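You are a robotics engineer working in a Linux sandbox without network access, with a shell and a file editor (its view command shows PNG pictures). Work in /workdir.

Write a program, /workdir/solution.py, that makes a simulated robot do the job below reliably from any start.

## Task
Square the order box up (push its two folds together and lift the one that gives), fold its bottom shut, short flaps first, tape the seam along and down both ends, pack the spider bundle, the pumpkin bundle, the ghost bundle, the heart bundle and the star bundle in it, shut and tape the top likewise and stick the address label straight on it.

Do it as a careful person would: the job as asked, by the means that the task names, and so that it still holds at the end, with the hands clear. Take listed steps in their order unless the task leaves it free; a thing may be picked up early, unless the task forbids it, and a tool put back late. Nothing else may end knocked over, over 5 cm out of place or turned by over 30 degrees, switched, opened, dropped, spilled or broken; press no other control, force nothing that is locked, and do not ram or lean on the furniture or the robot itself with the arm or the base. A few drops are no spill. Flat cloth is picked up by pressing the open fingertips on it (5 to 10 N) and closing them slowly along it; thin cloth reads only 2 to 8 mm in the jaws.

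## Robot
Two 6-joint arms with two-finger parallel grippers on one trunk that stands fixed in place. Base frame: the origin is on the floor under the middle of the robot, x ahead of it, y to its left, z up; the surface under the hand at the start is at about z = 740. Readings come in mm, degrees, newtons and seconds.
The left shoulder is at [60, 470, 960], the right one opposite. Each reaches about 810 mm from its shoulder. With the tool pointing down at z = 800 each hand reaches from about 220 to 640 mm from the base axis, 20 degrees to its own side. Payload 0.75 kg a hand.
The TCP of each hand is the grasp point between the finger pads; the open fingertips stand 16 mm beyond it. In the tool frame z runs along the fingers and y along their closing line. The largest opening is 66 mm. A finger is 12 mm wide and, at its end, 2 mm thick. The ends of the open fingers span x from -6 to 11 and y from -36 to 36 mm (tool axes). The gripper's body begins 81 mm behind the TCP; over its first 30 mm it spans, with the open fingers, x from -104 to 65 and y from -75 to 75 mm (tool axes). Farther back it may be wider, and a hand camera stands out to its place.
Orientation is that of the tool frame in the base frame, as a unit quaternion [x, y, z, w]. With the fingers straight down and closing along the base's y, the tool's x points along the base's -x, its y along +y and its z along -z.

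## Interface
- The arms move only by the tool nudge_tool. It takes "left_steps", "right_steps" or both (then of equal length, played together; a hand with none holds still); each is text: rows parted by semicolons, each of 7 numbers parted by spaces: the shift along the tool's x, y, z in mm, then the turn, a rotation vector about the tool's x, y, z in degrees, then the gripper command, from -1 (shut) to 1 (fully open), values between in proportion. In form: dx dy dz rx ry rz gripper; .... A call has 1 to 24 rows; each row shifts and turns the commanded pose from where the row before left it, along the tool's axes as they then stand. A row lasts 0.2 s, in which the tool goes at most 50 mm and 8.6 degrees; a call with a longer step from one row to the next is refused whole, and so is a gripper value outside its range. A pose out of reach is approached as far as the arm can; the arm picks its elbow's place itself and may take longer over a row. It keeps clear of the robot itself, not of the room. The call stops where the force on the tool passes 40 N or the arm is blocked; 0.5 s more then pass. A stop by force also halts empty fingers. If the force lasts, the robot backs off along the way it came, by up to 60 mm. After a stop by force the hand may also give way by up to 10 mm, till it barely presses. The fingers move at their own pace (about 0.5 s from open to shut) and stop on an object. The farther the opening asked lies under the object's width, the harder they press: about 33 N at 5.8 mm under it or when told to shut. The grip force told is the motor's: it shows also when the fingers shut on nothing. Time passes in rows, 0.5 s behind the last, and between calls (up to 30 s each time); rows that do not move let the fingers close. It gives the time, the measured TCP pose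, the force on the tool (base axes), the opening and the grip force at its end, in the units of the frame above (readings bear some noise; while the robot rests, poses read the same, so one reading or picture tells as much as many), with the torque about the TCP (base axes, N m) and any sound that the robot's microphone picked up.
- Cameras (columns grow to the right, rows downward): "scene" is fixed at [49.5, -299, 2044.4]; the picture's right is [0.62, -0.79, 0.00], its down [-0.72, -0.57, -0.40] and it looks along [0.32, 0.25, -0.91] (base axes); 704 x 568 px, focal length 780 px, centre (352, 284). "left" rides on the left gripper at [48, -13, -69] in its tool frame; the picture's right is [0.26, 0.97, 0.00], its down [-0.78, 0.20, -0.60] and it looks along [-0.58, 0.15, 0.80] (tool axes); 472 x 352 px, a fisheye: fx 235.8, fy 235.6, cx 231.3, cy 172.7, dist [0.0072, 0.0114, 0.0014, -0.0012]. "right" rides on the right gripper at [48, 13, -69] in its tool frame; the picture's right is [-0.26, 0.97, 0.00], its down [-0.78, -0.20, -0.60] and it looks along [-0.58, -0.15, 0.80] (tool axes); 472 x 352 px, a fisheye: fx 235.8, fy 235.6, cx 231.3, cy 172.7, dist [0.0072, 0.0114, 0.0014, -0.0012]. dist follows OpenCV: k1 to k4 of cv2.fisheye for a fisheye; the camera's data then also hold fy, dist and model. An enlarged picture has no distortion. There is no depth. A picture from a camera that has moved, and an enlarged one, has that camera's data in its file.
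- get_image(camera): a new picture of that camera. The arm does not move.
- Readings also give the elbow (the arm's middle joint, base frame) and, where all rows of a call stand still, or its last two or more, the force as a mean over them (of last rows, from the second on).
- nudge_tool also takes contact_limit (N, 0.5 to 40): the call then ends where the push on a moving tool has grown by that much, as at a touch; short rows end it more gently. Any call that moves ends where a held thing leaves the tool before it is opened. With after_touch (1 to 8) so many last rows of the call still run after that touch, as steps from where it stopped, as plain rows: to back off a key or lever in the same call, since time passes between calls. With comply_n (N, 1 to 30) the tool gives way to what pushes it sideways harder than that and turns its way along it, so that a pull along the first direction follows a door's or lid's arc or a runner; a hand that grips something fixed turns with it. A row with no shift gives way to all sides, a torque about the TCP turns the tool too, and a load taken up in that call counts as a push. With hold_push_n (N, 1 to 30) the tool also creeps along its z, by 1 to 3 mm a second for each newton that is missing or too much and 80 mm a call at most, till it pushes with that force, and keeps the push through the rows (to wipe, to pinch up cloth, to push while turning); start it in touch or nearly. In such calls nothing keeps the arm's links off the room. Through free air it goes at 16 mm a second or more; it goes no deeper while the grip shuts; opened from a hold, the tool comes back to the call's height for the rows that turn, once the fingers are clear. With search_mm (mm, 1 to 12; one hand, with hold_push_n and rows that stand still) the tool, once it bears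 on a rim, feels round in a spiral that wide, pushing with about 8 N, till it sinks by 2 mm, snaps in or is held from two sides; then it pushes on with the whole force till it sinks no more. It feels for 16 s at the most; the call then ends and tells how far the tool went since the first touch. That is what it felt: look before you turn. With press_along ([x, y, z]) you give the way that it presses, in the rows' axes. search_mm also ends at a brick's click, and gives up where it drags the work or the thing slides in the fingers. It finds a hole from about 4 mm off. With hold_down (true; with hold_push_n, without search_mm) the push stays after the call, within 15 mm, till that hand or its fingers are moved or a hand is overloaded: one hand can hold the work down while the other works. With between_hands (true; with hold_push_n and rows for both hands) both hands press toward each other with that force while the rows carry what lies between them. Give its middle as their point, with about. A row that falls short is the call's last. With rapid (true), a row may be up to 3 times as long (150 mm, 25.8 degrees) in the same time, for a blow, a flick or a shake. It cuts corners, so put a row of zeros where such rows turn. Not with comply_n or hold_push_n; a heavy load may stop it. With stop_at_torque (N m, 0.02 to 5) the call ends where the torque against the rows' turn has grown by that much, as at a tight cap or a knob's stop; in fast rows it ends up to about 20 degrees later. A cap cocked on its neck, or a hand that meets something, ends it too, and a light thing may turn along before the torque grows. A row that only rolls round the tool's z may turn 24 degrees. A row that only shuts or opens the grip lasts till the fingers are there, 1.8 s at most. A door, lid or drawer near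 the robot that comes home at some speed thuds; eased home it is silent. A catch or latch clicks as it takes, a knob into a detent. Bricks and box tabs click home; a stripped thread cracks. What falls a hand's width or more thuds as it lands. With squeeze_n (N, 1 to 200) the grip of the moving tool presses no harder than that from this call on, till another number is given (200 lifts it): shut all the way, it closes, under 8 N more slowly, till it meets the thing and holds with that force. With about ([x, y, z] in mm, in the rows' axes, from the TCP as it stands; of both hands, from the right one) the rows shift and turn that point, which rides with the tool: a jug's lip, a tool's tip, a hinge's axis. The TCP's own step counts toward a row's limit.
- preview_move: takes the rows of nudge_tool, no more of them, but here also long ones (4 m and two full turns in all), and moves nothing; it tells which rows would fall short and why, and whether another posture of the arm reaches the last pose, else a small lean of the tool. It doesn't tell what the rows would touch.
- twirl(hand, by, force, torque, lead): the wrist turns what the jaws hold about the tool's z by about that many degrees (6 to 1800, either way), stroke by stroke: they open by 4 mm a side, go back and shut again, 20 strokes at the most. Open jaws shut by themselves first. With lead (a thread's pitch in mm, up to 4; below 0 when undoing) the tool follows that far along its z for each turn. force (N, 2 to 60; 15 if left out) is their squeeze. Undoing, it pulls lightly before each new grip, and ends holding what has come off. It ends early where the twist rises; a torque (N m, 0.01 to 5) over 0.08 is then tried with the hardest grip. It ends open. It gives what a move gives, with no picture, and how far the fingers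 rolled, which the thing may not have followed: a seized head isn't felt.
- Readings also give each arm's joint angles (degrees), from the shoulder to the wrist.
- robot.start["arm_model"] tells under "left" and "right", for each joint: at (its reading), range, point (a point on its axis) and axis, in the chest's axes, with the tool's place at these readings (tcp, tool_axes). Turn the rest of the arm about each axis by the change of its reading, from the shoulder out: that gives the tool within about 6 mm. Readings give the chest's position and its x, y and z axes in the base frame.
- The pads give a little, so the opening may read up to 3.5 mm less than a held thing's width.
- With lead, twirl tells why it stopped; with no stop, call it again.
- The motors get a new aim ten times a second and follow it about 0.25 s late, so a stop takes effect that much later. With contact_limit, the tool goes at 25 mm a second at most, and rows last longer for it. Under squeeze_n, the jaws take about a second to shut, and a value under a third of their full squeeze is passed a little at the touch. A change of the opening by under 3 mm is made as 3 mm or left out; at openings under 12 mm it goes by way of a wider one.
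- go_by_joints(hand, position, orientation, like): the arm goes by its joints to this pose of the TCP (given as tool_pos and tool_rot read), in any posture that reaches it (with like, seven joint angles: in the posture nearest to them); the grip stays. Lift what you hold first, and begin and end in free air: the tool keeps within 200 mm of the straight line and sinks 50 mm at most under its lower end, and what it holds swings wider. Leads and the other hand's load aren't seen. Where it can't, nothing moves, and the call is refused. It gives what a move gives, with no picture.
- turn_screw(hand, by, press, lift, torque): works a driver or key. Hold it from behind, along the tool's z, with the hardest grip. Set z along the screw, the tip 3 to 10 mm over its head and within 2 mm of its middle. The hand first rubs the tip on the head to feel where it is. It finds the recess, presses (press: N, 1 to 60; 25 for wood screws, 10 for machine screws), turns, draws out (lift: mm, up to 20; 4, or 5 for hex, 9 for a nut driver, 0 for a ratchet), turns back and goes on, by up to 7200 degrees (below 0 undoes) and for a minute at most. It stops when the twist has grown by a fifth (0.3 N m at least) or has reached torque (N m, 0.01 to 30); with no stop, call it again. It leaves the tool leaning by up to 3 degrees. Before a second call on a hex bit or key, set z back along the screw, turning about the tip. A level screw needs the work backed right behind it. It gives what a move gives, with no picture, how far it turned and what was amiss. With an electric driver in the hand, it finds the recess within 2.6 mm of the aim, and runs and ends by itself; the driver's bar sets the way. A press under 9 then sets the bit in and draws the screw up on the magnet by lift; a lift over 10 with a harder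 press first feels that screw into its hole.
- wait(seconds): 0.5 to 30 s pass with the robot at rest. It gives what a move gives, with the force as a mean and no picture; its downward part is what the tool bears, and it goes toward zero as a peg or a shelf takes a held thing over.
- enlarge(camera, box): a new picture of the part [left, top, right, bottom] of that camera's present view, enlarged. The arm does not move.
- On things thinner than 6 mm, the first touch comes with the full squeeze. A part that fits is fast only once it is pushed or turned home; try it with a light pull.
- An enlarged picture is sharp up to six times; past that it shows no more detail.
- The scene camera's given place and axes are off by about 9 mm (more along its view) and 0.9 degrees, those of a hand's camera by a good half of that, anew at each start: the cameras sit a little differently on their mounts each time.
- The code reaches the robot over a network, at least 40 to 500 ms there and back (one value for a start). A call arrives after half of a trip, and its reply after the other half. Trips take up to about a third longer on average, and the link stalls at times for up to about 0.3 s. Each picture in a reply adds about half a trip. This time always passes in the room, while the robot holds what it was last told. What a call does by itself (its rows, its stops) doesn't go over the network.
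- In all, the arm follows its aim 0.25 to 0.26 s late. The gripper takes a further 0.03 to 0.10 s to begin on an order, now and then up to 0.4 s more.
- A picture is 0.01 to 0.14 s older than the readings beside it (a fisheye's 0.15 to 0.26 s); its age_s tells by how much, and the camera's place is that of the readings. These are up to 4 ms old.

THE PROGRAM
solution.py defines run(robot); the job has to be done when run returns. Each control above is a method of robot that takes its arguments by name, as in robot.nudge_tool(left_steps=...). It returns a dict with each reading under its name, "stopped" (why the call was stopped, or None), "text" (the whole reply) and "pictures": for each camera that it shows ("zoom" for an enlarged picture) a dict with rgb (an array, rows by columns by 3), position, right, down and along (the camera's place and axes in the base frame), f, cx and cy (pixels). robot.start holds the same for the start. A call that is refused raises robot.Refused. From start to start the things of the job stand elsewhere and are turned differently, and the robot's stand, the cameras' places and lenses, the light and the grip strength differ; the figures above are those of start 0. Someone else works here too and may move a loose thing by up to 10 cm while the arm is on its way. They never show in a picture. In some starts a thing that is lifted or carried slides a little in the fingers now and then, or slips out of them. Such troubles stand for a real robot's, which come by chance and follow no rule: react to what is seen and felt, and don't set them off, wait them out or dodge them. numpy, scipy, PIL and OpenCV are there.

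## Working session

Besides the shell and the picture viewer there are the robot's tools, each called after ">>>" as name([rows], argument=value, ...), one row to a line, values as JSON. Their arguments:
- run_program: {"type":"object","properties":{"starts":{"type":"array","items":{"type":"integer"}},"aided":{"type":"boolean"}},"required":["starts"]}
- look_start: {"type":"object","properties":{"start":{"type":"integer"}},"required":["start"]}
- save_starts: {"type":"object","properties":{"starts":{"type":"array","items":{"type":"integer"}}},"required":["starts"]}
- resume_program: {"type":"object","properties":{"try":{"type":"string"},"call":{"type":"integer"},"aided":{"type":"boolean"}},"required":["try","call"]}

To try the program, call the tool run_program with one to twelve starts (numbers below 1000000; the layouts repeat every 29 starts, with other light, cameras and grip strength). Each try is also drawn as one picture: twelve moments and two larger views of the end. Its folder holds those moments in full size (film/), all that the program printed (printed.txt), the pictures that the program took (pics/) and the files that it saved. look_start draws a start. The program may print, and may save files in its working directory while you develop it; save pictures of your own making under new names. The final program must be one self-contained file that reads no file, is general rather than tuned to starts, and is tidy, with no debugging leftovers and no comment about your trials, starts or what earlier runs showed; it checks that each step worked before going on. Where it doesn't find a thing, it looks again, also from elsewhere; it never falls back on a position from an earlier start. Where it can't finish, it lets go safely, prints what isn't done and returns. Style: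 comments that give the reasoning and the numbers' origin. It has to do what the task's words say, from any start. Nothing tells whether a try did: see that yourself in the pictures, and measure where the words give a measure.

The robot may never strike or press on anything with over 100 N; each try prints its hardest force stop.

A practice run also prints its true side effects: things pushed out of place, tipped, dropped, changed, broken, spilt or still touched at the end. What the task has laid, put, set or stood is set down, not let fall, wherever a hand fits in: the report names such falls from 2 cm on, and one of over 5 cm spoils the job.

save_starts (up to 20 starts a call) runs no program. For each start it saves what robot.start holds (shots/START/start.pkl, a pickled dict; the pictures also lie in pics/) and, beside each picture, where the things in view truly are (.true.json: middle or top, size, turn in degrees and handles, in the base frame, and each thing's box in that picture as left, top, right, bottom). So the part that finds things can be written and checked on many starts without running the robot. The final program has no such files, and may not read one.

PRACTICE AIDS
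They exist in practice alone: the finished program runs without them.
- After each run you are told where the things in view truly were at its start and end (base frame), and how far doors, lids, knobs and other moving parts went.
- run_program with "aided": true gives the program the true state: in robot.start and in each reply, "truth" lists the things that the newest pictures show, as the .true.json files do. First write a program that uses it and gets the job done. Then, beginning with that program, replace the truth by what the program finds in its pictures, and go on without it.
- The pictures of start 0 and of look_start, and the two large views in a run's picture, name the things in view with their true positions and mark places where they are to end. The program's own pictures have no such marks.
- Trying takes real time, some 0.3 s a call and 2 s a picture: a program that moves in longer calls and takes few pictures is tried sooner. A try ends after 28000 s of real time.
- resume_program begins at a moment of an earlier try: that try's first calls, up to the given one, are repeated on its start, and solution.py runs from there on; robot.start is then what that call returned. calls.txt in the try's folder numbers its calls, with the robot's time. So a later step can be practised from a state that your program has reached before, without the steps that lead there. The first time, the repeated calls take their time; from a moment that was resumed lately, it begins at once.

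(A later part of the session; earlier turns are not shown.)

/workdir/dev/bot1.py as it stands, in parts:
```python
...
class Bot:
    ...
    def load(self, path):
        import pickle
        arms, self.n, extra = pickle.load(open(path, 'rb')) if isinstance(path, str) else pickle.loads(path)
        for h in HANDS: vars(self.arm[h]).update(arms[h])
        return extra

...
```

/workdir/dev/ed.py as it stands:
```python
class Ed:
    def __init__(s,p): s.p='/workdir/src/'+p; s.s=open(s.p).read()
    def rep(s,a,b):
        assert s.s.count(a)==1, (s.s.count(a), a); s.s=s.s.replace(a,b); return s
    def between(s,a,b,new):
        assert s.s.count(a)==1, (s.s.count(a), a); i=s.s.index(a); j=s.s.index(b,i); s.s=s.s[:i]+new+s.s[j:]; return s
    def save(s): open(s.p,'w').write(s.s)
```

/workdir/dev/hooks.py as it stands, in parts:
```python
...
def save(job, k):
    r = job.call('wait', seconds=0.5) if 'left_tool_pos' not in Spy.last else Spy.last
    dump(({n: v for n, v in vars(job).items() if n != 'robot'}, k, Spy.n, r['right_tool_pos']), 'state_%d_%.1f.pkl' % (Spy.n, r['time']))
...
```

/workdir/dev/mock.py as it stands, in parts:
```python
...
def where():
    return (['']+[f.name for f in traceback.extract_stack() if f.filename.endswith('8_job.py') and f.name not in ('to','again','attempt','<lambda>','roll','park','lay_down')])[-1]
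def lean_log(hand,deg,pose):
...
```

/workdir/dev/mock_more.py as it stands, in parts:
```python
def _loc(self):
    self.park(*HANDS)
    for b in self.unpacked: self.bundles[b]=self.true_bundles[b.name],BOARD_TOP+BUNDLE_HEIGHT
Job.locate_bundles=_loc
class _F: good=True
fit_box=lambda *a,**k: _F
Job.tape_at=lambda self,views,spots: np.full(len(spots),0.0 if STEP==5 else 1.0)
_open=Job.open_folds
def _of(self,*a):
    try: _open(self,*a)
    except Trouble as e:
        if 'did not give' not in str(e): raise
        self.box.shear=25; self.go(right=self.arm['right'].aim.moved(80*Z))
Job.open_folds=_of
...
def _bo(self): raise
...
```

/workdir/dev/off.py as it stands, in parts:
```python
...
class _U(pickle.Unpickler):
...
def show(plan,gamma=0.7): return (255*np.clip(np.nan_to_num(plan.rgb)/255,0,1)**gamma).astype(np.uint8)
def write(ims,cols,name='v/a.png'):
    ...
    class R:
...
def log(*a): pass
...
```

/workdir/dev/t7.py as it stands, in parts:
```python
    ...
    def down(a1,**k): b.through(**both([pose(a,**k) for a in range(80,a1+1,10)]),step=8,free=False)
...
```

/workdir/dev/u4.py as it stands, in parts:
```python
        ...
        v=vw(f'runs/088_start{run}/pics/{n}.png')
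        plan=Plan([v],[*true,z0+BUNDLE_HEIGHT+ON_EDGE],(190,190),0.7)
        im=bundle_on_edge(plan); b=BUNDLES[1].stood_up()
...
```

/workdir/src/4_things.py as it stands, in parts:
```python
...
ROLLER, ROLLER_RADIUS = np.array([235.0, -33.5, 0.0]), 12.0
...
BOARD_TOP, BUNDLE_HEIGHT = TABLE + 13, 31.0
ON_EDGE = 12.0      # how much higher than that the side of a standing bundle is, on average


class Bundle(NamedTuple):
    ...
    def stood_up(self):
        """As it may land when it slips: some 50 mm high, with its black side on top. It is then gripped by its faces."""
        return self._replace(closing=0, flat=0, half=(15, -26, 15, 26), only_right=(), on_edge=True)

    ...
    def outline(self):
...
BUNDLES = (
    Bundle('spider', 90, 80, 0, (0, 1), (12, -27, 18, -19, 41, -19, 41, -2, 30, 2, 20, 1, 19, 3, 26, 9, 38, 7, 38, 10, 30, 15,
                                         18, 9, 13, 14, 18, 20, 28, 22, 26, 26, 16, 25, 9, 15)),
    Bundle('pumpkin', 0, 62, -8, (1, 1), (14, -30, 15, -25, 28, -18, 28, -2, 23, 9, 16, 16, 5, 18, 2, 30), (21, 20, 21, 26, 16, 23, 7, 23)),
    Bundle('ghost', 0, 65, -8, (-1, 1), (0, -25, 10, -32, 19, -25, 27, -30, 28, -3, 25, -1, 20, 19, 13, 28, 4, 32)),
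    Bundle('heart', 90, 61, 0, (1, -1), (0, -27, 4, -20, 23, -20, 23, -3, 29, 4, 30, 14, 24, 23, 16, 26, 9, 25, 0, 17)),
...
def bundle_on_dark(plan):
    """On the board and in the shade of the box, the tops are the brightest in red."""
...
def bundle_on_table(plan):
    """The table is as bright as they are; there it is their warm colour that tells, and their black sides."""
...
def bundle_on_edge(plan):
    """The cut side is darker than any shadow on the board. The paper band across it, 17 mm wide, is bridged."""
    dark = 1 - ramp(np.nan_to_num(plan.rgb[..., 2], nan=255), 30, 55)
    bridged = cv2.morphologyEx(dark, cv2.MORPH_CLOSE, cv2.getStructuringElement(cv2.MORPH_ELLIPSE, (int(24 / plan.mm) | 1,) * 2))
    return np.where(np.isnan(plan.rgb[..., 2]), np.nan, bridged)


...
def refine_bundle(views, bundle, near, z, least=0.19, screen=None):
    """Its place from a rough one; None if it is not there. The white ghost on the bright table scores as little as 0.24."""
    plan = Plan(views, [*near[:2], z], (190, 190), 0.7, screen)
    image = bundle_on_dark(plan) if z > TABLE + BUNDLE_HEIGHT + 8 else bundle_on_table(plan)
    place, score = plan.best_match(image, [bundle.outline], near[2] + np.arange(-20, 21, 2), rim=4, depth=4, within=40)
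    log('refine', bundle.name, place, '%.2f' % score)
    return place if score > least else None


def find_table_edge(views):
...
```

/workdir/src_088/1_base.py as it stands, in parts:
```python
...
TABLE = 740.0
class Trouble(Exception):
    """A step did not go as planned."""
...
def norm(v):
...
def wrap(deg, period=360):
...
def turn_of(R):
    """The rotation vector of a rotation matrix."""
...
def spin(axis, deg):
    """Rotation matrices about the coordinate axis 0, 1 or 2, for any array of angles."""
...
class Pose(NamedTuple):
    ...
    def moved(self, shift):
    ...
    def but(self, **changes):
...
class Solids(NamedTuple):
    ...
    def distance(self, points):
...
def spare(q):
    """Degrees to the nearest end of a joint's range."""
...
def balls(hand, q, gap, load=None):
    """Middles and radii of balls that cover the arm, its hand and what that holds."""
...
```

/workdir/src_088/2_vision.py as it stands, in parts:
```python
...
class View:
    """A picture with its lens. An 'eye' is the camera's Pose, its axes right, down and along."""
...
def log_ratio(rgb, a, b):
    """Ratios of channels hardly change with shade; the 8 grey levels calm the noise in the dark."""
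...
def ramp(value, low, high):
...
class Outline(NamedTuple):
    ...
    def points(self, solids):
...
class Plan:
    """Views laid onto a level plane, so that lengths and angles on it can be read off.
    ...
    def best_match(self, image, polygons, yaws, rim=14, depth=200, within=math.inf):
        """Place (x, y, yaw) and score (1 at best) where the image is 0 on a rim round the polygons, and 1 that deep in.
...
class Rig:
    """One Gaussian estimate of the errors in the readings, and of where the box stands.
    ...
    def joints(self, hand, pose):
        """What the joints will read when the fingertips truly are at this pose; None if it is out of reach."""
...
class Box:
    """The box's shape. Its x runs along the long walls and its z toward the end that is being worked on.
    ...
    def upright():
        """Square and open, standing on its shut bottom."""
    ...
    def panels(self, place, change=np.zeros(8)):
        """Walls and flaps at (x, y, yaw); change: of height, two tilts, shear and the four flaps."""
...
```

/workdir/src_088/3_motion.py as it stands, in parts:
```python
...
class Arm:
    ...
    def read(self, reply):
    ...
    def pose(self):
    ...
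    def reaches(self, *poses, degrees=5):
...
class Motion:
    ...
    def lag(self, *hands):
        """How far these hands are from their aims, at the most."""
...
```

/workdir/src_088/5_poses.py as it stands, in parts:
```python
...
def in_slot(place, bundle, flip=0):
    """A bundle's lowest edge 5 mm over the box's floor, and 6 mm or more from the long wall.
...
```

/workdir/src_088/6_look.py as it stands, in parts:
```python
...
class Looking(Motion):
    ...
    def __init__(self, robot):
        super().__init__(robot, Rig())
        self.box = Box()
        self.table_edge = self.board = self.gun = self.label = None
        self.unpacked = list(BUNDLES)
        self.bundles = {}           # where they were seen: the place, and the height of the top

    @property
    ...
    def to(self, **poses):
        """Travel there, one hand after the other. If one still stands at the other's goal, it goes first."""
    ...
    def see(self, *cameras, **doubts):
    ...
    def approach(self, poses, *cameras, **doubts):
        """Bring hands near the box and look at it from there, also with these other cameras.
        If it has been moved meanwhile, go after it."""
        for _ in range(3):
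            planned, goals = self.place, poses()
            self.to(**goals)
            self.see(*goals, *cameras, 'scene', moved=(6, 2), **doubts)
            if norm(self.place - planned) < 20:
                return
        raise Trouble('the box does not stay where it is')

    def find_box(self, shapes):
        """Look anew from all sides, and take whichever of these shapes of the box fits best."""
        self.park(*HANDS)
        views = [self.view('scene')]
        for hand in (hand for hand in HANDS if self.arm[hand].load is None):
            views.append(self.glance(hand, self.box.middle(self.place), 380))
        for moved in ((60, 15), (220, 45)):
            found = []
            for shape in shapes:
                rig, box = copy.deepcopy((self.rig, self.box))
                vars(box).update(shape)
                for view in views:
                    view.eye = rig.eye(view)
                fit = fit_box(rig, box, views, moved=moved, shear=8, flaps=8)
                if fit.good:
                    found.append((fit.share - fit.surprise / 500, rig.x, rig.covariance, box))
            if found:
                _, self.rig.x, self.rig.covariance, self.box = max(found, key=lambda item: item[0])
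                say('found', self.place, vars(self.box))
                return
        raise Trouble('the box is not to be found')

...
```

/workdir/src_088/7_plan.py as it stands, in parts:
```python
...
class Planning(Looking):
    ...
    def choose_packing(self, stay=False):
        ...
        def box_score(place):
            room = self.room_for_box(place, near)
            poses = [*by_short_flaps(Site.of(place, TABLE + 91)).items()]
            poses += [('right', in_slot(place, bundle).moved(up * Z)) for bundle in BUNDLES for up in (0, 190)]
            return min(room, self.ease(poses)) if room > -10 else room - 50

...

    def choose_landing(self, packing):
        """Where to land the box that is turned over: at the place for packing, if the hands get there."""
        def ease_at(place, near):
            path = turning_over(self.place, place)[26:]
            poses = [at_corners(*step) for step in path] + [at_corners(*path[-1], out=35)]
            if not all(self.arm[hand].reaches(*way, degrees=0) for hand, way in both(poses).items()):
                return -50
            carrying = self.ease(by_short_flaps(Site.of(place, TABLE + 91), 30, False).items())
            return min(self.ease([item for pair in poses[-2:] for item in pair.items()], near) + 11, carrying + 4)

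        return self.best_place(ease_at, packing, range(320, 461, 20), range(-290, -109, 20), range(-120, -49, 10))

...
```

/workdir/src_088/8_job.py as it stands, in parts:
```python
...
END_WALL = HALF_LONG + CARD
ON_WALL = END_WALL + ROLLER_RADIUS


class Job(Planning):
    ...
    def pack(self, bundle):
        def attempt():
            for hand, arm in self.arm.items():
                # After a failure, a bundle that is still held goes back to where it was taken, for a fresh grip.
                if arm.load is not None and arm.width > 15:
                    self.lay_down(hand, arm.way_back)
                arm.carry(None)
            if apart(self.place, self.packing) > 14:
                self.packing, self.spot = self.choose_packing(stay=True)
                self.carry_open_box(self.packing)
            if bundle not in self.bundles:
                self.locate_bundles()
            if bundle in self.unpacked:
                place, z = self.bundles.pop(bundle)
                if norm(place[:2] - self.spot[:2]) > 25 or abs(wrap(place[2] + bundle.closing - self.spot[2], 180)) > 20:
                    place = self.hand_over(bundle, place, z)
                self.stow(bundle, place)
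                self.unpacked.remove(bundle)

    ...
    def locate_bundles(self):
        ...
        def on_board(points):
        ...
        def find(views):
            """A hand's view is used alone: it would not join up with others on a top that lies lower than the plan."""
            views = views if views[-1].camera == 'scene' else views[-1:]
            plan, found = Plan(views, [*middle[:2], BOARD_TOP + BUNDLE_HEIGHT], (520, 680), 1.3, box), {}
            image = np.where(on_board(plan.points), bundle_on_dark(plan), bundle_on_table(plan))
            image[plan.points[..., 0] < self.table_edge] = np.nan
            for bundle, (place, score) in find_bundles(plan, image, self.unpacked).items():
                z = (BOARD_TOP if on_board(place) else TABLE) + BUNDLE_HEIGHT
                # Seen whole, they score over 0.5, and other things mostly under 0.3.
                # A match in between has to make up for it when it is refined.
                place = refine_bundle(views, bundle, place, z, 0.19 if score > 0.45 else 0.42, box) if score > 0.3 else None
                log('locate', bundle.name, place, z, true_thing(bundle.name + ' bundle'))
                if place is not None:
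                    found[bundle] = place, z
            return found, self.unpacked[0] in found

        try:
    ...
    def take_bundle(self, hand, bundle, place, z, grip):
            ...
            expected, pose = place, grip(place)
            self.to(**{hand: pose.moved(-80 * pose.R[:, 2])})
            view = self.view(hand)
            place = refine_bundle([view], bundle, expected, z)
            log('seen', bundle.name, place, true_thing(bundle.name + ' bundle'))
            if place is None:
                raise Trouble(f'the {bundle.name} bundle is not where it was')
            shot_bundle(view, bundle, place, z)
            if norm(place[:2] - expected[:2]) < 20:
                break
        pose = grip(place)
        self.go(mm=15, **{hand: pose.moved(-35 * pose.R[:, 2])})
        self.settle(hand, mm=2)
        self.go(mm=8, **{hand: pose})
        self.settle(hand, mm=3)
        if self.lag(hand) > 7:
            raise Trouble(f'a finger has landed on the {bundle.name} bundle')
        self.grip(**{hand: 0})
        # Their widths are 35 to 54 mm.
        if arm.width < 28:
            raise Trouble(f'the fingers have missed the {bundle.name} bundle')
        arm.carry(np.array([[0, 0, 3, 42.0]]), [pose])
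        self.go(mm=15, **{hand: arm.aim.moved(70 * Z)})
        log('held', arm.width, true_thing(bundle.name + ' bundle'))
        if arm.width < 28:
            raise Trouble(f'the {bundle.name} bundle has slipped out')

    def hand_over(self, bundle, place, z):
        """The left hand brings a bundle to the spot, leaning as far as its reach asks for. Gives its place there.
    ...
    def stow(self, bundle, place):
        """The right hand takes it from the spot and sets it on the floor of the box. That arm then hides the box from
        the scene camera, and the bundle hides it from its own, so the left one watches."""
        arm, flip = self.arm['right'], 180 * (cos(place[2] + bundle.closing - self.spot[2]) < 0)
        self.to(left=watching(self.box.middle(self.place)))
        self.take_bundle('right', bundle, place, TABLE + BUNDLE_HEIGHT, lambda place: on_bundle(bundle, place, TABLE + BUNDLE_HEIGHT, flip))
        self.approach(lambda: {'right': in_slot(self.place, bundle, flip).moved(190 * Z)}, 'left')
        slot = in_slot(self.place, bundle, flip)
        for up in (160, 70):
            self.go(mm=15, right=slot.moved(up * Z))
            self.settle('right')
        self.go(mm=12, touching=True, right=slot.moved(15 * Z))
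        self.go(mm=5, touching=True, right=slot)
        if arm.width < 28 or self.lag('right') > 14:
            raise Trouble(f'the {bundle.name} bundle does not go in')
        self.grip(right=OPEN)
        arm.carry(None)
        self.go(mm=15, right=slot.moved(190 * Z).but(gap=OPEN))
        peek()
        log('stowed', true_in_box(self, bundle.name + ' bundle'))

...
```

View /workdir/v/a.png

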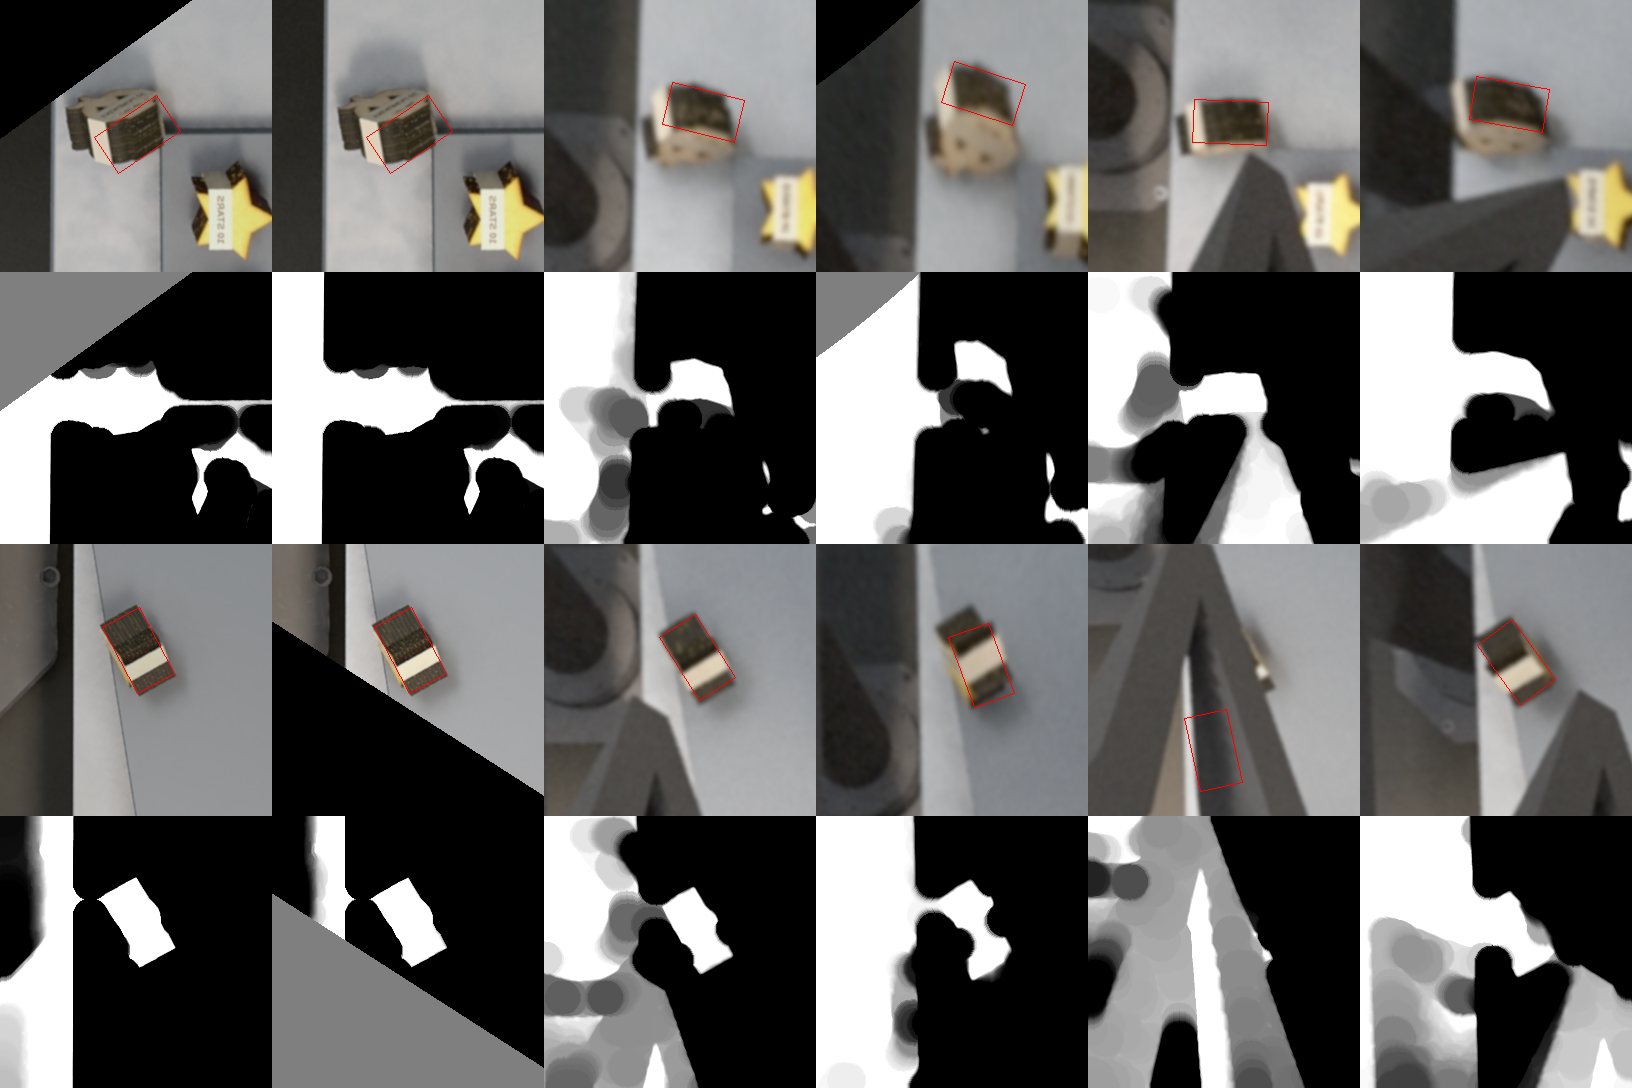

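```bash
cd /workdir; python3 - <<'EOF'
exec(open('/workdir/dev/ed.py').read())
Ed('4_things.py').rep("""ON_EDGE = 12.0      # how much higher than that the side of a standing bundle is, on average
""","").rep("half=(15, -26, 15, 26)","half=(15, -31, 15, 31)").rep("""    \"\"\"The cut side is darker than any shadow on the board. The paper band across it, 17 mm wide, is bridged.\"\"\"
    dark = 1 - ramp(np.nan_to_num(plan.rgb[..., 2], nan=255), 30, 55)
    bridged = cv2.morphologyEx(dark, cv2.MORPH_CLOSE, cv2.getStructuringElement(cv2.MORPH_ELLIPSE, (int(24 / plan.mm) | 1,) * 2))
    return np.where(np.isnan(plan.rgb[..., 2]), np.nan, bridged)
""","""    \"\"\"The scorched side is dark and brown, where shadows are dark and grey. The paper band across it is bridged.\"\"\"
    side = (1 - ramp(plan.rgb[..., 1], 50, 70)) * ramp(log_ratio(plan.rgb, 0, 2), 0.15, 0.35)
    disc = cv2.getStructuringElement(cv2.MORPH_ELLIPSE, (int(28 / plan.mm) | 1,) * 2)
    bridged = cv2.morphologyEx(cv2.medianBlur(np.nan_to_num(side), 5), cv2.MORPH_CLOSE, disc)
    return np.where(np.isnan(side), np.nan, bridged)
""").rep("""    plan = Plan(views, [*near[:2], z], (190, 190), 0.7, screen)
    image = bundle_on_dark(plan) if z > TABLE + BUNDLE_HEIGHT + 8 else bundle_on_table(plan)
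    place, score = plan.best_match(image, [bundle.outline], near[2] + np.arange(-20, 21, 2), rim=4, depth=4, within=40)
""","""    plan = Plan(views, [*near[:2], z], (190, 190), 0.7, screen)
    if bundle.on_edge:
        place, score = plan.best_match(bundle_on_edge(plan), [bundle.outline], near[2] + np.arange(-48, 49, 3), rim=6, within=40)
    else:
        image = bundle_on_dark(plan) if z > TABLE + BUNDLE_HEIGHT + 8 else bundle_on_table(plan)
        place, score = plan.best_match(image, [bundle.outline], near[2] + np.arange(-20, 21, 2), rim=4, depth=4, within=40)
""").save()
EOF
sed -i 's/+ON_EDGE//' dev/u4.py; python3 dev/u4.py
cat > dev/u5.py <<'EOF'
exec(open('/workdir/dev/off.py').read())
rig=Rig(); place=np.array([390,-200,-90.]); panels=Box.upright().panels(place)
for b in BUNDLES:
    out=[]
    for tw in (-24,-16,-8,0,8,16,24):
        d=[]
        for up in (130,70,30,0):
            p=in_slot(place,b).moved(up*Z); p=p.but(R=spin(2,tw)@p.R); q=rig.joints('right',p)
            m,r=balls('right',q,66); d.append((panels.distance(m)-r).min())
        out.append(round(min(d)))
    print(b.name,out)
EOF
python3 dev/u5.py; cat dev/sv.py dev/s.py; cat build.sh; sed -n 1,200p dev/hooks.py | cut -c1-220
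```

```text
216 484_zoom [322.9 133.1  88. ] 0.62 [10.1 17.1 45.5 76.2]
216 485_zoom [322.9 131.7  84. ] 0.62 [10.2 18.  46.  78.1]
216 487_left [339.  111.4  88. ] 0.55 [ 20.2  58.1  85.6 103.2]
216 490_left [358.6  95.3 108. ] 0.49 [29.6 68.2 82.9 96.1]
216 493_left [333.4 124.   84. ] 0.77 [  9.5  16.9  48.3 114.9]
216 497_left [338.3 107.9 100. ] 0.65 [10.9 59.  78.  93.2]
220 581_zoom [294.  167.5 152. ] 0.77 [ 12.9  66.7 104.3 132.2]
220 582_zoom [294.  167.5 152. ] 0.79 [ 14.3  42.7 116.3 154.5]
220 584_left [303.1 171.  152. ] 0.75 [ 12.7  74.8 143.6 169.4]
220 587_left [307.3 164.7 152. ] 0.71 [ 22.4  84.2 128.8 139.5]
220 590_left [310.1 168.2 136. ] 0.04 [14.  24.1 42.5 44.5]
220 593_left [301.  171.7 144. ] 0.64 [ 11.5  35.  108.2 154.6]
spider [-1, -2, -3, -3, -3, -2, -1]
pumpkin [-5, -8, -10, -10, -8, -6, -10]
ghost [-10, -6, -8, -10, -10, -8, -5]
heart [-10, -6, -2, -8, -10, -11, -9]
star [-5, -9, -11, -10, -7, -6, -10]
DEV['stop'] = 0
def _x(job):
    job.packing, job.spot = job.choose_packing(); job.place = job.packing; job.locate_bundles()
    print('board', job.board.round(), true_thing('picking board'), [(b.name, p.round(), z) for b, (p, z) in job.bundles.items()][:2], [a.pose.p.round() for a in job.arm.values()])
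DEV['extra'] = _x
DEV['times']=9
#!/bin/sh
# ./build.sh [extra dev files]: src + dev hooks -> solution.py ;  ./build.sh final: src alone, without the development lines
cd /workdir
if [ "$1" = final ]; then python3 dev/strip.py > solution.py; else cat src/*.py dev/hooks.py "$@" > solution.py; fi
python3 -m py_compile solution.py


# ================================================================ development hooks
import re, pickle, glob, os, time, io, traceback
np.set_printoptions(precision=1, suppress=True, linewidth=220)
DEV = dict(stop=None, extra=None, overlay=False)
_G = globals()
class _P(pickle.Pickler):
    def persistent_id(s, o): return o.__name__ if isinstance(o, type) and _G.get(o.__name__) is o and o.__module__ == Pose.__module__ else None
class _U(pickle.Unpickler):
    def persistent_load(s, n): return _G[n]
def dump(o, f):
    with open(f, 'wb') as h: _P(h).dump(o)
def undump(f): return _U(open(f, 'rb')).load()
def log(*a):
    with open('log.txt', 'a') as f: print(Spy.n, *a, file=f)
def say(*a):
    log(*a)
    if re.search('FAILED|resumed', str(a)): print(Spy.n, *a)
class Spy:
    n = 0; truth = {}; last = None
    def __init__(s, robot):
        s.robot, s.start, s.Refused = robot, robot.start, robot.Refused
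        s.take(robot.start)
    def take(s, r):
        if r.get('truth'): Spy.truth = {t['name']: t for t in r['truth']}
        Spy.last = r
    def __getattr__(s, name):
        def call(**kw):
            r = getattr(s.robot, name)(**kw); Spy.n += 1; s.take(r)
            for line in r['text'].split('\n'):
                if re.search(r'heard|short|stopped:|blocked|reach', line) and not line.startswith('stops so'): log('  !!', line[:200])
            if r['stopped']: log('  STOP', r['stopped'][:150])
            return r
        return call
def true_box():
    T = Spy.truth; A, B = [], []
    ang = ' '.join('%s=%.0f' % (''.join(w[0] for w in n.split()[2:3 if 'wall' in n else 4]), t['now']) for n, t in sorted(T.items()) if n.startswith('order box') and 'now' in t)
    if 'order box' not in T: return ang
    t = T['order box']
    return 'front %s yaw %s tilt %s %s' % (np.array(t['centre']), t['yaw'], t['tilt'], ang)
def overlay(view, solids, name):
    im = np.clip(view.rgb, 0, 255).astype(np.uint8); im[view.free < 1, 2] //= 2
    line = outline_of(solids, view, view.eye, 5)
    for p in line.pixel: cv2.circle(im, tuple(p.round().astype(int)), 1, (0, 255, 0), -1)
    cv2.imwrite(name, im[..., ::-1])
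_fit_box = fit_box
def fit_box(rig, box, views, *a, **kw):
    f = _fit_box(rig, box, views, *a, **kw); place = rig.x[42:]
    log('  fit', '+'.join(v.camera[0] for v in views), 'ok ' if f.good else 'BAD', f.points, '%.2f s%.0f' % (f.share, f.surprise), place, 'shear %.0f' % box.shear, box.flaps.round(),
        '| wall', box.panels(place).middle[0], '| true', true_box())
    for v in views: overlay(v, box.panels(place), 'fit_%03d_%s.jpg' % (Spy.n, v.camera[0]))
    return f
_play = Motion.play
def play(self, paths, touching):
    try: _play(self, paths, touching)
    finally:
        fr = [f.name for f in traceback.extract_stack() if f.name not in ('go', 'play', 'run', '<module>', 'g', 'travel', 'to')][-2:]
        log('/'.join(fr), ' | '.join('%s %s err %s F %s w %.0f q %s' % (h[0], a.pose.p.round().astype(int), a.pose.p - a.aim.p, a.force.round().astype(int), a.width, a.q.round().astype(int)) for h, a in self.arm.items() 
Motion.play = play
def save(job, k):
    r = job.call('wait', seconds=0.5) if 'left_tool_pos' not in Spy.last else Spy.last
    dump(({n: v for n, v in vars(job).items() if n != 'robot'}, k, Spy.n, r['right_tool_pos']), 'state_%d_%.1f.pkl' % (Spy.n, r['time']))
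def run(robot):
    spy, k = Spy(robot), 0
    if DEV.get('state'):
        state, k, _, p = undump(DEV['state']); Spy.n = DEV.get('n', 0)
        job = Job.__new__(Job); vars(job).update(state, robot=spy)
        for arm in job.arm.values(): arm.read(robot.start); arm.restart(arm.row.aim.gap)
        _G['JOB'] = job; _G['STEP'] = k
        try: DEV['only'](job)
        except Exception as e: say('FAILED', repr(e), [(f.name, f.lineno) for f in traceback.extract_tb(e.__traceback__)][-4:])
        return
    if robot.start.get('time', 1) > 0.01:
        fs = [f for f in glob.glob('/workdir/runs/*/state_[0-9]*_*.[0-9].pkl') if abs(float(f.split('_')[-1][:-4]) - robot.start['time']) < 6]
        f = min(sorted(fs, reverse=True), key=lambda f: norm(np.array(undump(f)[3]) - robot.start['right_tool_pos']) + abs(float(f.split('_')[-1][:-4]) - robot.start['time']))
        state, k, Spy.n, p = undump(f)
        print('mismatch', np.array(p) - robot.start['right_tool_pos'], robot.start['time'])
        job = Job.__new__(Job); vars(job).update(state, robot=spy); say('resumed', f); k = DEV.get('jump', {}).get(k, k); vars(job).pop('views', None)
    else:
        job = Job(spy)
    _G['JOB'] = job; marks = []; log('wall', time.strftime('%H:%M:%S'))
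    if DEV.get('first'): DEV['first'](job)
    for k, (name, step) in list(enumerate(job.steps()))[k:]:
        log('=====', k, name); _G['STEP'] = k
        try: step()
        except Exception as e:
            say('FAILED', name, repr(e), [(f.name, f.lineno) for f in traceback.extract_tb(e.__traceback__)][-4:]); break
        save(job, k + 1); marks.append('%d@%d' % (k + 1, Spy.n))
        if k == DEV['stop']: break
    else: marks.append('DONE')
    if DEV['extra']: DEV['extra'](job)
    log('wall', time.strftime('%H:%M:%S'), 'cpu %.0f' % time.process_time()); print(marks[-1] if marks else '')
def peek(camera='scene'):
    """truth only: a scene picture whose truth is logged"""
    if 'truth' in Spy.last:
        JOB.call('get_image', camera=camera); log('  peek', true_box())
def shot(view, solids):
    overlay(view, solids, 'fit_%03d_%s.jpg' % (Spy.n, view.camera[0]))
def true_thing(name):
    t = Spy.truth.get(name)
    return t and (t['centre'], t.get('handles'), t['yaw'], t['tilt'])
def true_roller(job):
    if 'truth' not in Spy.last: return ''
    JOB.call('get_image', camera='scene'); t = Spy.truth.get('red tape gun'); b = Spy.truth.get('order box')
    if not t or not b: return 'unseen'
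    c, h = np.array(t['centre'], float), np.array(t['handles'][0], float)
    arm = job.arm['right']; T = arm.pose.R; d = T.T @ unit(c - h); swing = math.degrees(math.asin(np.clip(d[2] / 0.984, -1, 1))) - HANG
    d0 = spin(1, -swing) @ HANGING.R @ heading(10.3); tw = yaw_of(d) - yaw_of(d0)
    r = h + T @ spin(2, tw) @ spin(1, -swing) @ HANGING.R @ ROLLER
    top = job.top; u = heading(b['yaw']); u = u * np.sign(u @ top.u); e = np.cross(Z, u); m = np.array(b['centre']); m = m + 76.75 * e * np.sign((top.c - m) @ e) + 48 * Z
    _G['SLIP'] = HANGING.R.T @ (T.T @ (h - arm.pose.p) - HANGING.p)
    return 'tw %.1f/%.1f sw %.1f w %.1f true %s boxoff %s' % (tw, job.twist, swing, arm.width, (r - m) @ np.column_stack([u, e, Z]), (m - top.c - 5.25 * Z) @ np.column_stack([u, e, Z]))
def shot_bundle(view, bundle, place, z):
    im = np.clip(view.rgb, 0, 255).astype(np.uint8); im[view.free < 1, 2] //= 2
    P = np.c_[bundle.outline, np.zeros(len(bundle.outline))] @ spin(2, place[2]).T + [*place[:2], z]
    cv2.polylines(im, [view.pixels(P).round().astype(np.int32)], True, (0, 255, 0), 1)
    cv2.imwrite('fit_%03d_%s.jpg' % (Spy.n, view.camera[0]), im[..., ::-1])
def true_in_box(job, name):
    t, b = Spy.truth.get(name), Spy.truth.get('order box')
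    if not t or not b: return 'unseen'
    top = job.top; u = heading(b['yaw']); u = u * np.sign(u @ top.u); e = np.cross(Z, u); m = np.array(b['centre']); m = m + 76.75 * e * np.sign((top.c - m) @ e)
    d = np.array(t['centre']) - m
    return 'u %.0f e %.0f z %s yaw %.0f tilt %s' % (d @ u, d @ e, t['foot_top_z'], t['yaw'] - yaw_of(u), t['tilt'])
def lean_log(hand, deg, pose):
    if deg > 3: log('  lean', hand, deg, pose.p.round())
def shot_all(views, solids):
    for view in views: shot(view, solids)
def _saving(name):
    f = getattr(Job, name)
    def g(self, *a, **k):
        log('--', name); r = f(self, *a, **k); save(self, STEP); log('-- saved', name); return r
    g.__name__ = name; setattr(Job, name, g)
for _n in ('lock_square', 'fold_short_flaps', 'slide_box', 'take_gun', 'carry_open_box'): _saving(_n)
_again = Job.again
def again(self, step, shapes=({},), times=3): return _again(self, step, shapes, min(times, DEV.get('times', 9)))
Job.again = again
```

View /workdir/v/a.png

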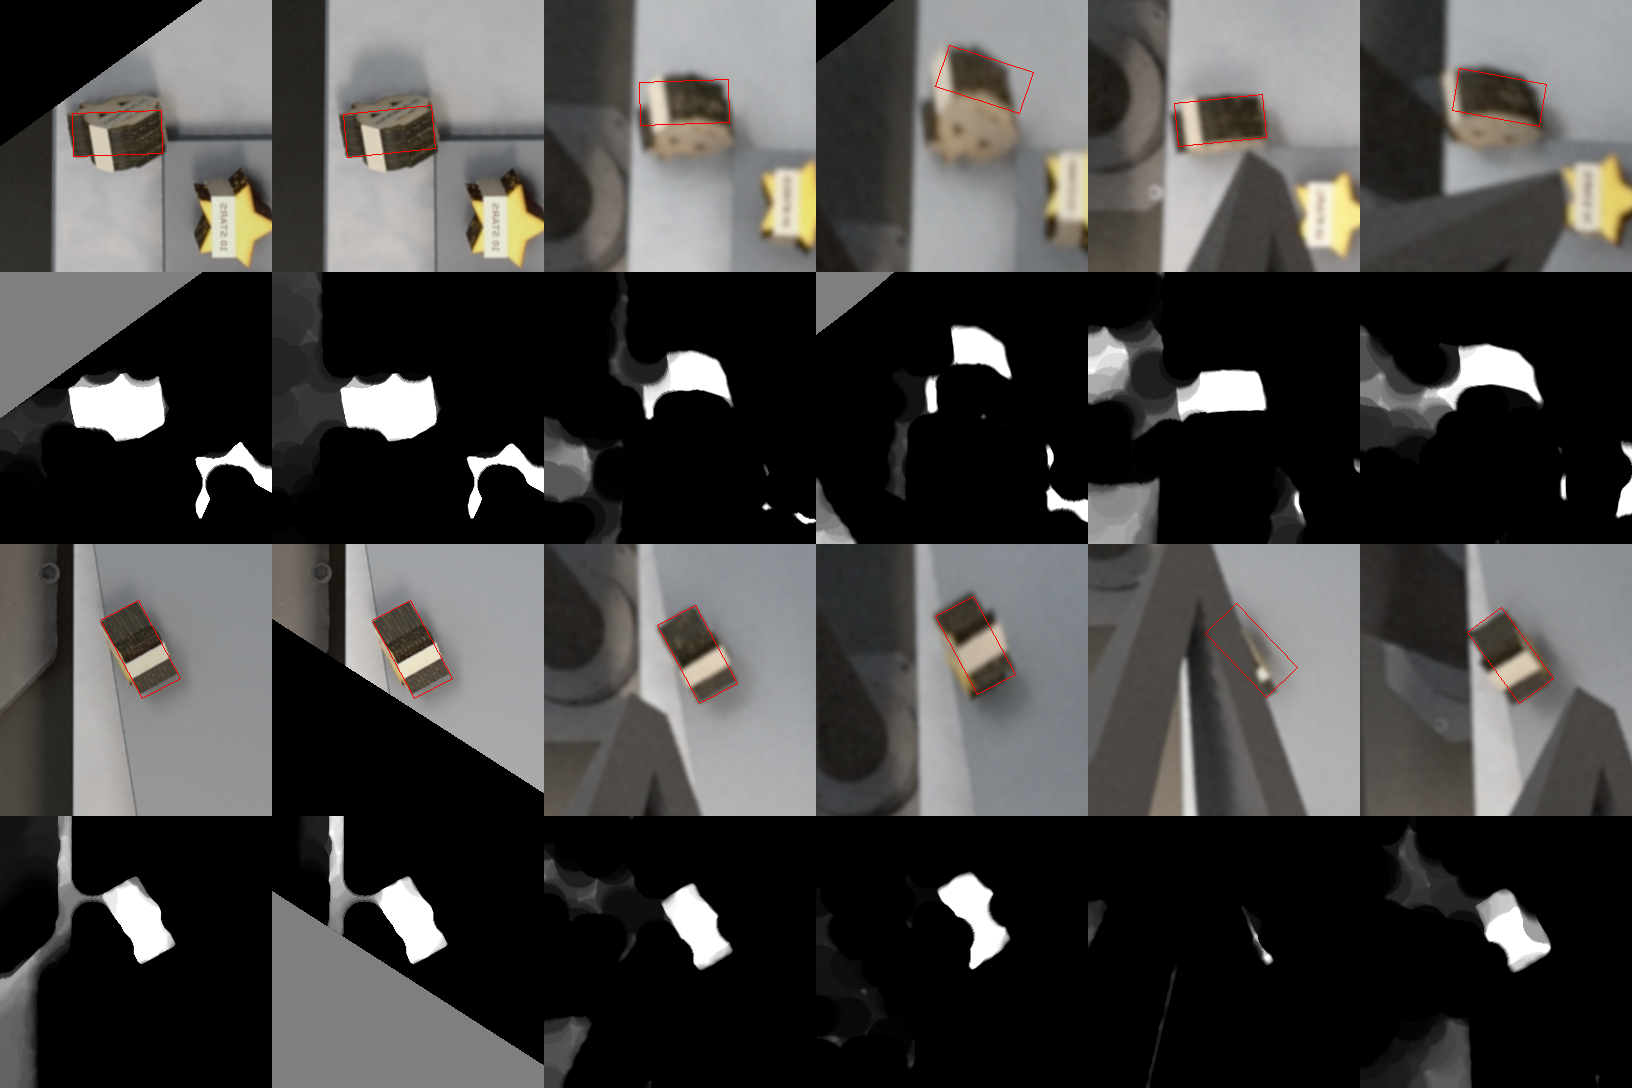

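```bash
cd /workdir; python3 - <<'EOF'
exec(open('/workdir/dev/ed.py').read())
Ed('8_job.py').rep("""                place, z = self.bundles.pop(bundle)
                if norm(place[:2] - self.spot[:2]) > 25 or abs(wrap(place[2] + bundle.closing - self.spot[2], 180)) > 20:
                    place = self.hand_over(bundle, place, z)
                self.stow(bundle, place)
""","""                shape, place, z = self.bundles.pop(bundle)
                if norm(place[:2] - self.spot[:2]) > 25 or abs(wrap(place[2] + shape.closing - self.spot[2], 180)) > 20:
                    place = self.hand_over(shape, place, z)
                self.stow(shape, place)
""").rep("""One that has slipped may lie anywhere on its way, or in the box already.\"\"\"""",
"""One that has slipped may lie or stand anywhere on its way, or be in the box.\"\"\"""").rep("""        def find(views):
            \"\"\"A hand's view is used alone""","""        def height(place):
            return (BOARD_TOP if on_board(place) else TABLE) + BUNDLE_HEIGHT

        def find(views):
            \"\"\"A hand's view is used alone""").rep("""                z = (BOARD_TOP if on_board(place) else TABLE) + BUNDLE_HEIGHT
                # Seen whole""","""                z = height(place)
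                # Seen whole""").rep("""                    found[bundle] = place, z
            return found, self.unpacked[0] in found
""","""                    found[bundle] = bundle, place, z
            if self.unpacked[0] not in found:
                stood, image = self.unpacked[0].stood_up(), bundle_on_edge(plan)
                for _, place, _ in found.values():
                    image[norm(plan.points[..., :2] - place[:2]) < 36] = np.nan
                place, score = plan.best_match(image, [stood.outline], range(0, 180, 6), rim=6, within=260)
                log('on edge', place, score)
                if score > 0.5:
                    found[self.unpacked[0]] = stood, place, height(place)
            return found, self.unpacked[0] in found
""").rep("""            if norm(place[:2] - expected[:2]) < 20:
                break
""","""            # The direction of one on edge shows right only to a camera that is in line with it.
            if norm(place[:2] - expected[:2]) < 20 and not (bundle.on_edge and abs(place[2] - expected[2]) > 8):
                break
""").rep("""        # Their widths are 35 to 54 mm.
        if arm.width < 28:""","""        if arm.width < HOLDING:""").rep("""        if arm.width < 28:
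            raise Trouble(f'the {bundle.name} bundle has slipped out')""","""        if arm.width < HOLDING:
            raise Trouble(f'the {bundle.name} bundle has slipped out')""").rep("if arm.width < 28 or self.lag('right') > 14:","if arm.width < HOLDING or self.lag('right') > 14:").rep(
"""ON_WALL = END_WALL + ROLLER_RADIUS
""","""ON_WALL = END_WALL + ROLLER_RADIUS
HOLDING = 23    # the least opening that tells of a bundle: they are 30 to 54 mm wide, and the pads give 3.5
""").rep("""        self.approach(lambda: {'right': in_slot(self.place, bundle, flip).moved(190 * Z)}, 'left')
        slot = in_slot(self.place, bundle, flip)
""","""        self.approach(lambda: {'right': self.way_in(bundle, flip).moved(190 * Z)}, 'left')
        slot = self.way_in(bundle, flip)
""").save()
Ed('7_plan.py').rep("for bundle in BUNDLES for up in (0, 190)]","for bundle in BUNDLES for up in (0, 95, 190)]").rep("""    def choose_landing(self""","""    def way_in(self, bundle, flip):
        \"\"\"The pose at a bundle's slot, twisted as little as keeps the wrist off the ends of its roll all the way down.\"\"\"
        slot = in_slot(self.place, bundle, flip)
        poses = [slot.but(R=spin(2, twist) @ slot.R) for twist in (0, 6, -6, 12, -12, 18, -18)]
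        return next((pose for pose in poses if self.arm['right'].reaches(*(pose.moved(up * Z) for up in (190, 130, 70, 0)), degrees=3)), slot)

    def choose_landing(self""").save()
Ed('6_look.py').rep("""        self.bundles = {}           # where they were seen: the place, and the height of the top
""","""        self.bundles = {}           # how they were seen: the shape, the place, and the height of the top
        self.just_found = False     # whether the box has been seen from all sides since the hands last went to it
""").rep("""        If it has been moved meanwhile, go after it.\"\"\"
        for _ in range(3):
            planned, goals = self.place, poses()
            self.to(**goals)
            self.see(*goals, *cameras, 'scene', moved=(6, 2), **doubts)
""","""        If it has been moved meanwhile, go after it. Where the arms hide too much of it, the look from all sides has to do.\"\"\"
        sure, self.just_found = self.just_found, False
        for _ in range(3):
            planned, goals = self.place, poses()
            self.to(**goals)
            (self.look if sure else self.see)(*goals, *cameras, 'scene', moved=(6, 2), **doubts)
""").rep("""                say('found', self.place, vars(self.box))
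""","""                self.just_found = True
                say('found', self.place, vars(self.box))
""").save()
EOF
sed -i 's/self.bundles\[b\]=self.true_bundles/self.bundles[b]=b,self.true_bundles/' dev/mock_more.py
cat > dev/u6.py <<'EOF'
exec(open('/workdir/dev/off.py').read())
import re
def vw(f):
    d=json.load(open(f[:-4]+'.json')); d['rgb']=cv2.imread(f)[...,::-1]
    return View('scene',d)
b=BUNDLES[1].stood_up(); ims=[]
for run in (215,216,217,218,219,220,221,222,223,224,225,241):
    fs=sorted(glob.glob(f'runs/088_start{run}/pics/*_zoom.png')); n=[int(f.split('/')[-1][:3]) for f in fs]
    pairs=[(fs[i],fs[i+1]) for i in range(len(fs)-1) if n[i+1]==n[i]+1]
    for a,c in pairs[:1]+pairs[1:][-1:]:
        views=[vw(a),vw(c)]
        plan=Plan(views,[420,140,BOARD_TOP+BUNDLE_HEIGHT],(520,680),1.3)
        im=bundle_on_edge(plan); im[plan.points[...,1]<-30]=np.nan
        place,score=plan.best_match(im,[b.outline],range(0,180,6),rim=6,within=260)
        print(run,a[-12:],place,'%.2f'%score)
        s=show(plan).copy(); s[np.nan_to_num(im)>0.5]=(0,255,255); P=(b.outline@spin(2,place[2])[:2,:2].T+place[:2]-plan.origin[:2])/plan.mm
        cv2.polylines(s,[P.round().astype(np.int32)],True,(255,0,0),1); ims.append(s[100:])
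write(ims,5)
rig=Rig(); job=Job.__new__(Job); job.rig=rig; job.place=np.array([360,-242,-72.])
class A(Arm):
    def __init__(s): s.hand,s.rig='right',rig
job.arm={'right':A()}
for bb in BUNDLES: print(bb.name, turn_of(job.way_in(bb,0).R@in_slot(job.place,bb,0).R.T), [round(spare(rig.joints('right',job.way_in(bb,0).moved(up*Z)))) for up in (190,130,70,0)])
EOF
python3 dev/u6.py
```

```text
215 315_zoom.png [348.5 126.3  12. ] 0.60
215 474_zoom.png [513.6 216.   24. ] 0.34
216 309_zoom.png [585.1 209.5  84. ] 0.57
216 484_zoom.png [321.2 132.8  96. ] 0.63
218 523_zoom.png [538.3 242.   90. ] 0.57
218 706_zoom.png [570.8 -14.1  84. ] 0.24
219 304_zoom.png [517.5 130.2  42. ] 0.42
220 301_zoom.png [356.3  88.6  78. ] 0.42
220 581_zoom.png [292.6 165.3 150. ] 0.73
221 302_zoom.png [508.4 165.3  90. ] 0.51
222 313_zoom.png [557.8 209.5   0. ] 0.44
223 348_zoom.png [521.4  79.5  96. ] 0.58
224 327_zoom.png [514.9 184.8  90. ] 0.52
225 336_zoom.png [304.3 251.1 168. ] 0.27
241 368_zoom.png [360.2  30.1  90. ] 0.59
241 718_zoom.png [295.2 -45.3  90. ] 0.17
spider [0. 0. 0.] [42, 30, 19, 8]
pumpkin [0. 0. 0.] [52, 42, 34, 26]
ghost [0. 0. 0.] [34, 23, 13, 4]
heart [0. 0. 0.] [18, 20, 22, 24]
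star [0. 0. 0.] [4, -1, -5, 0]
```

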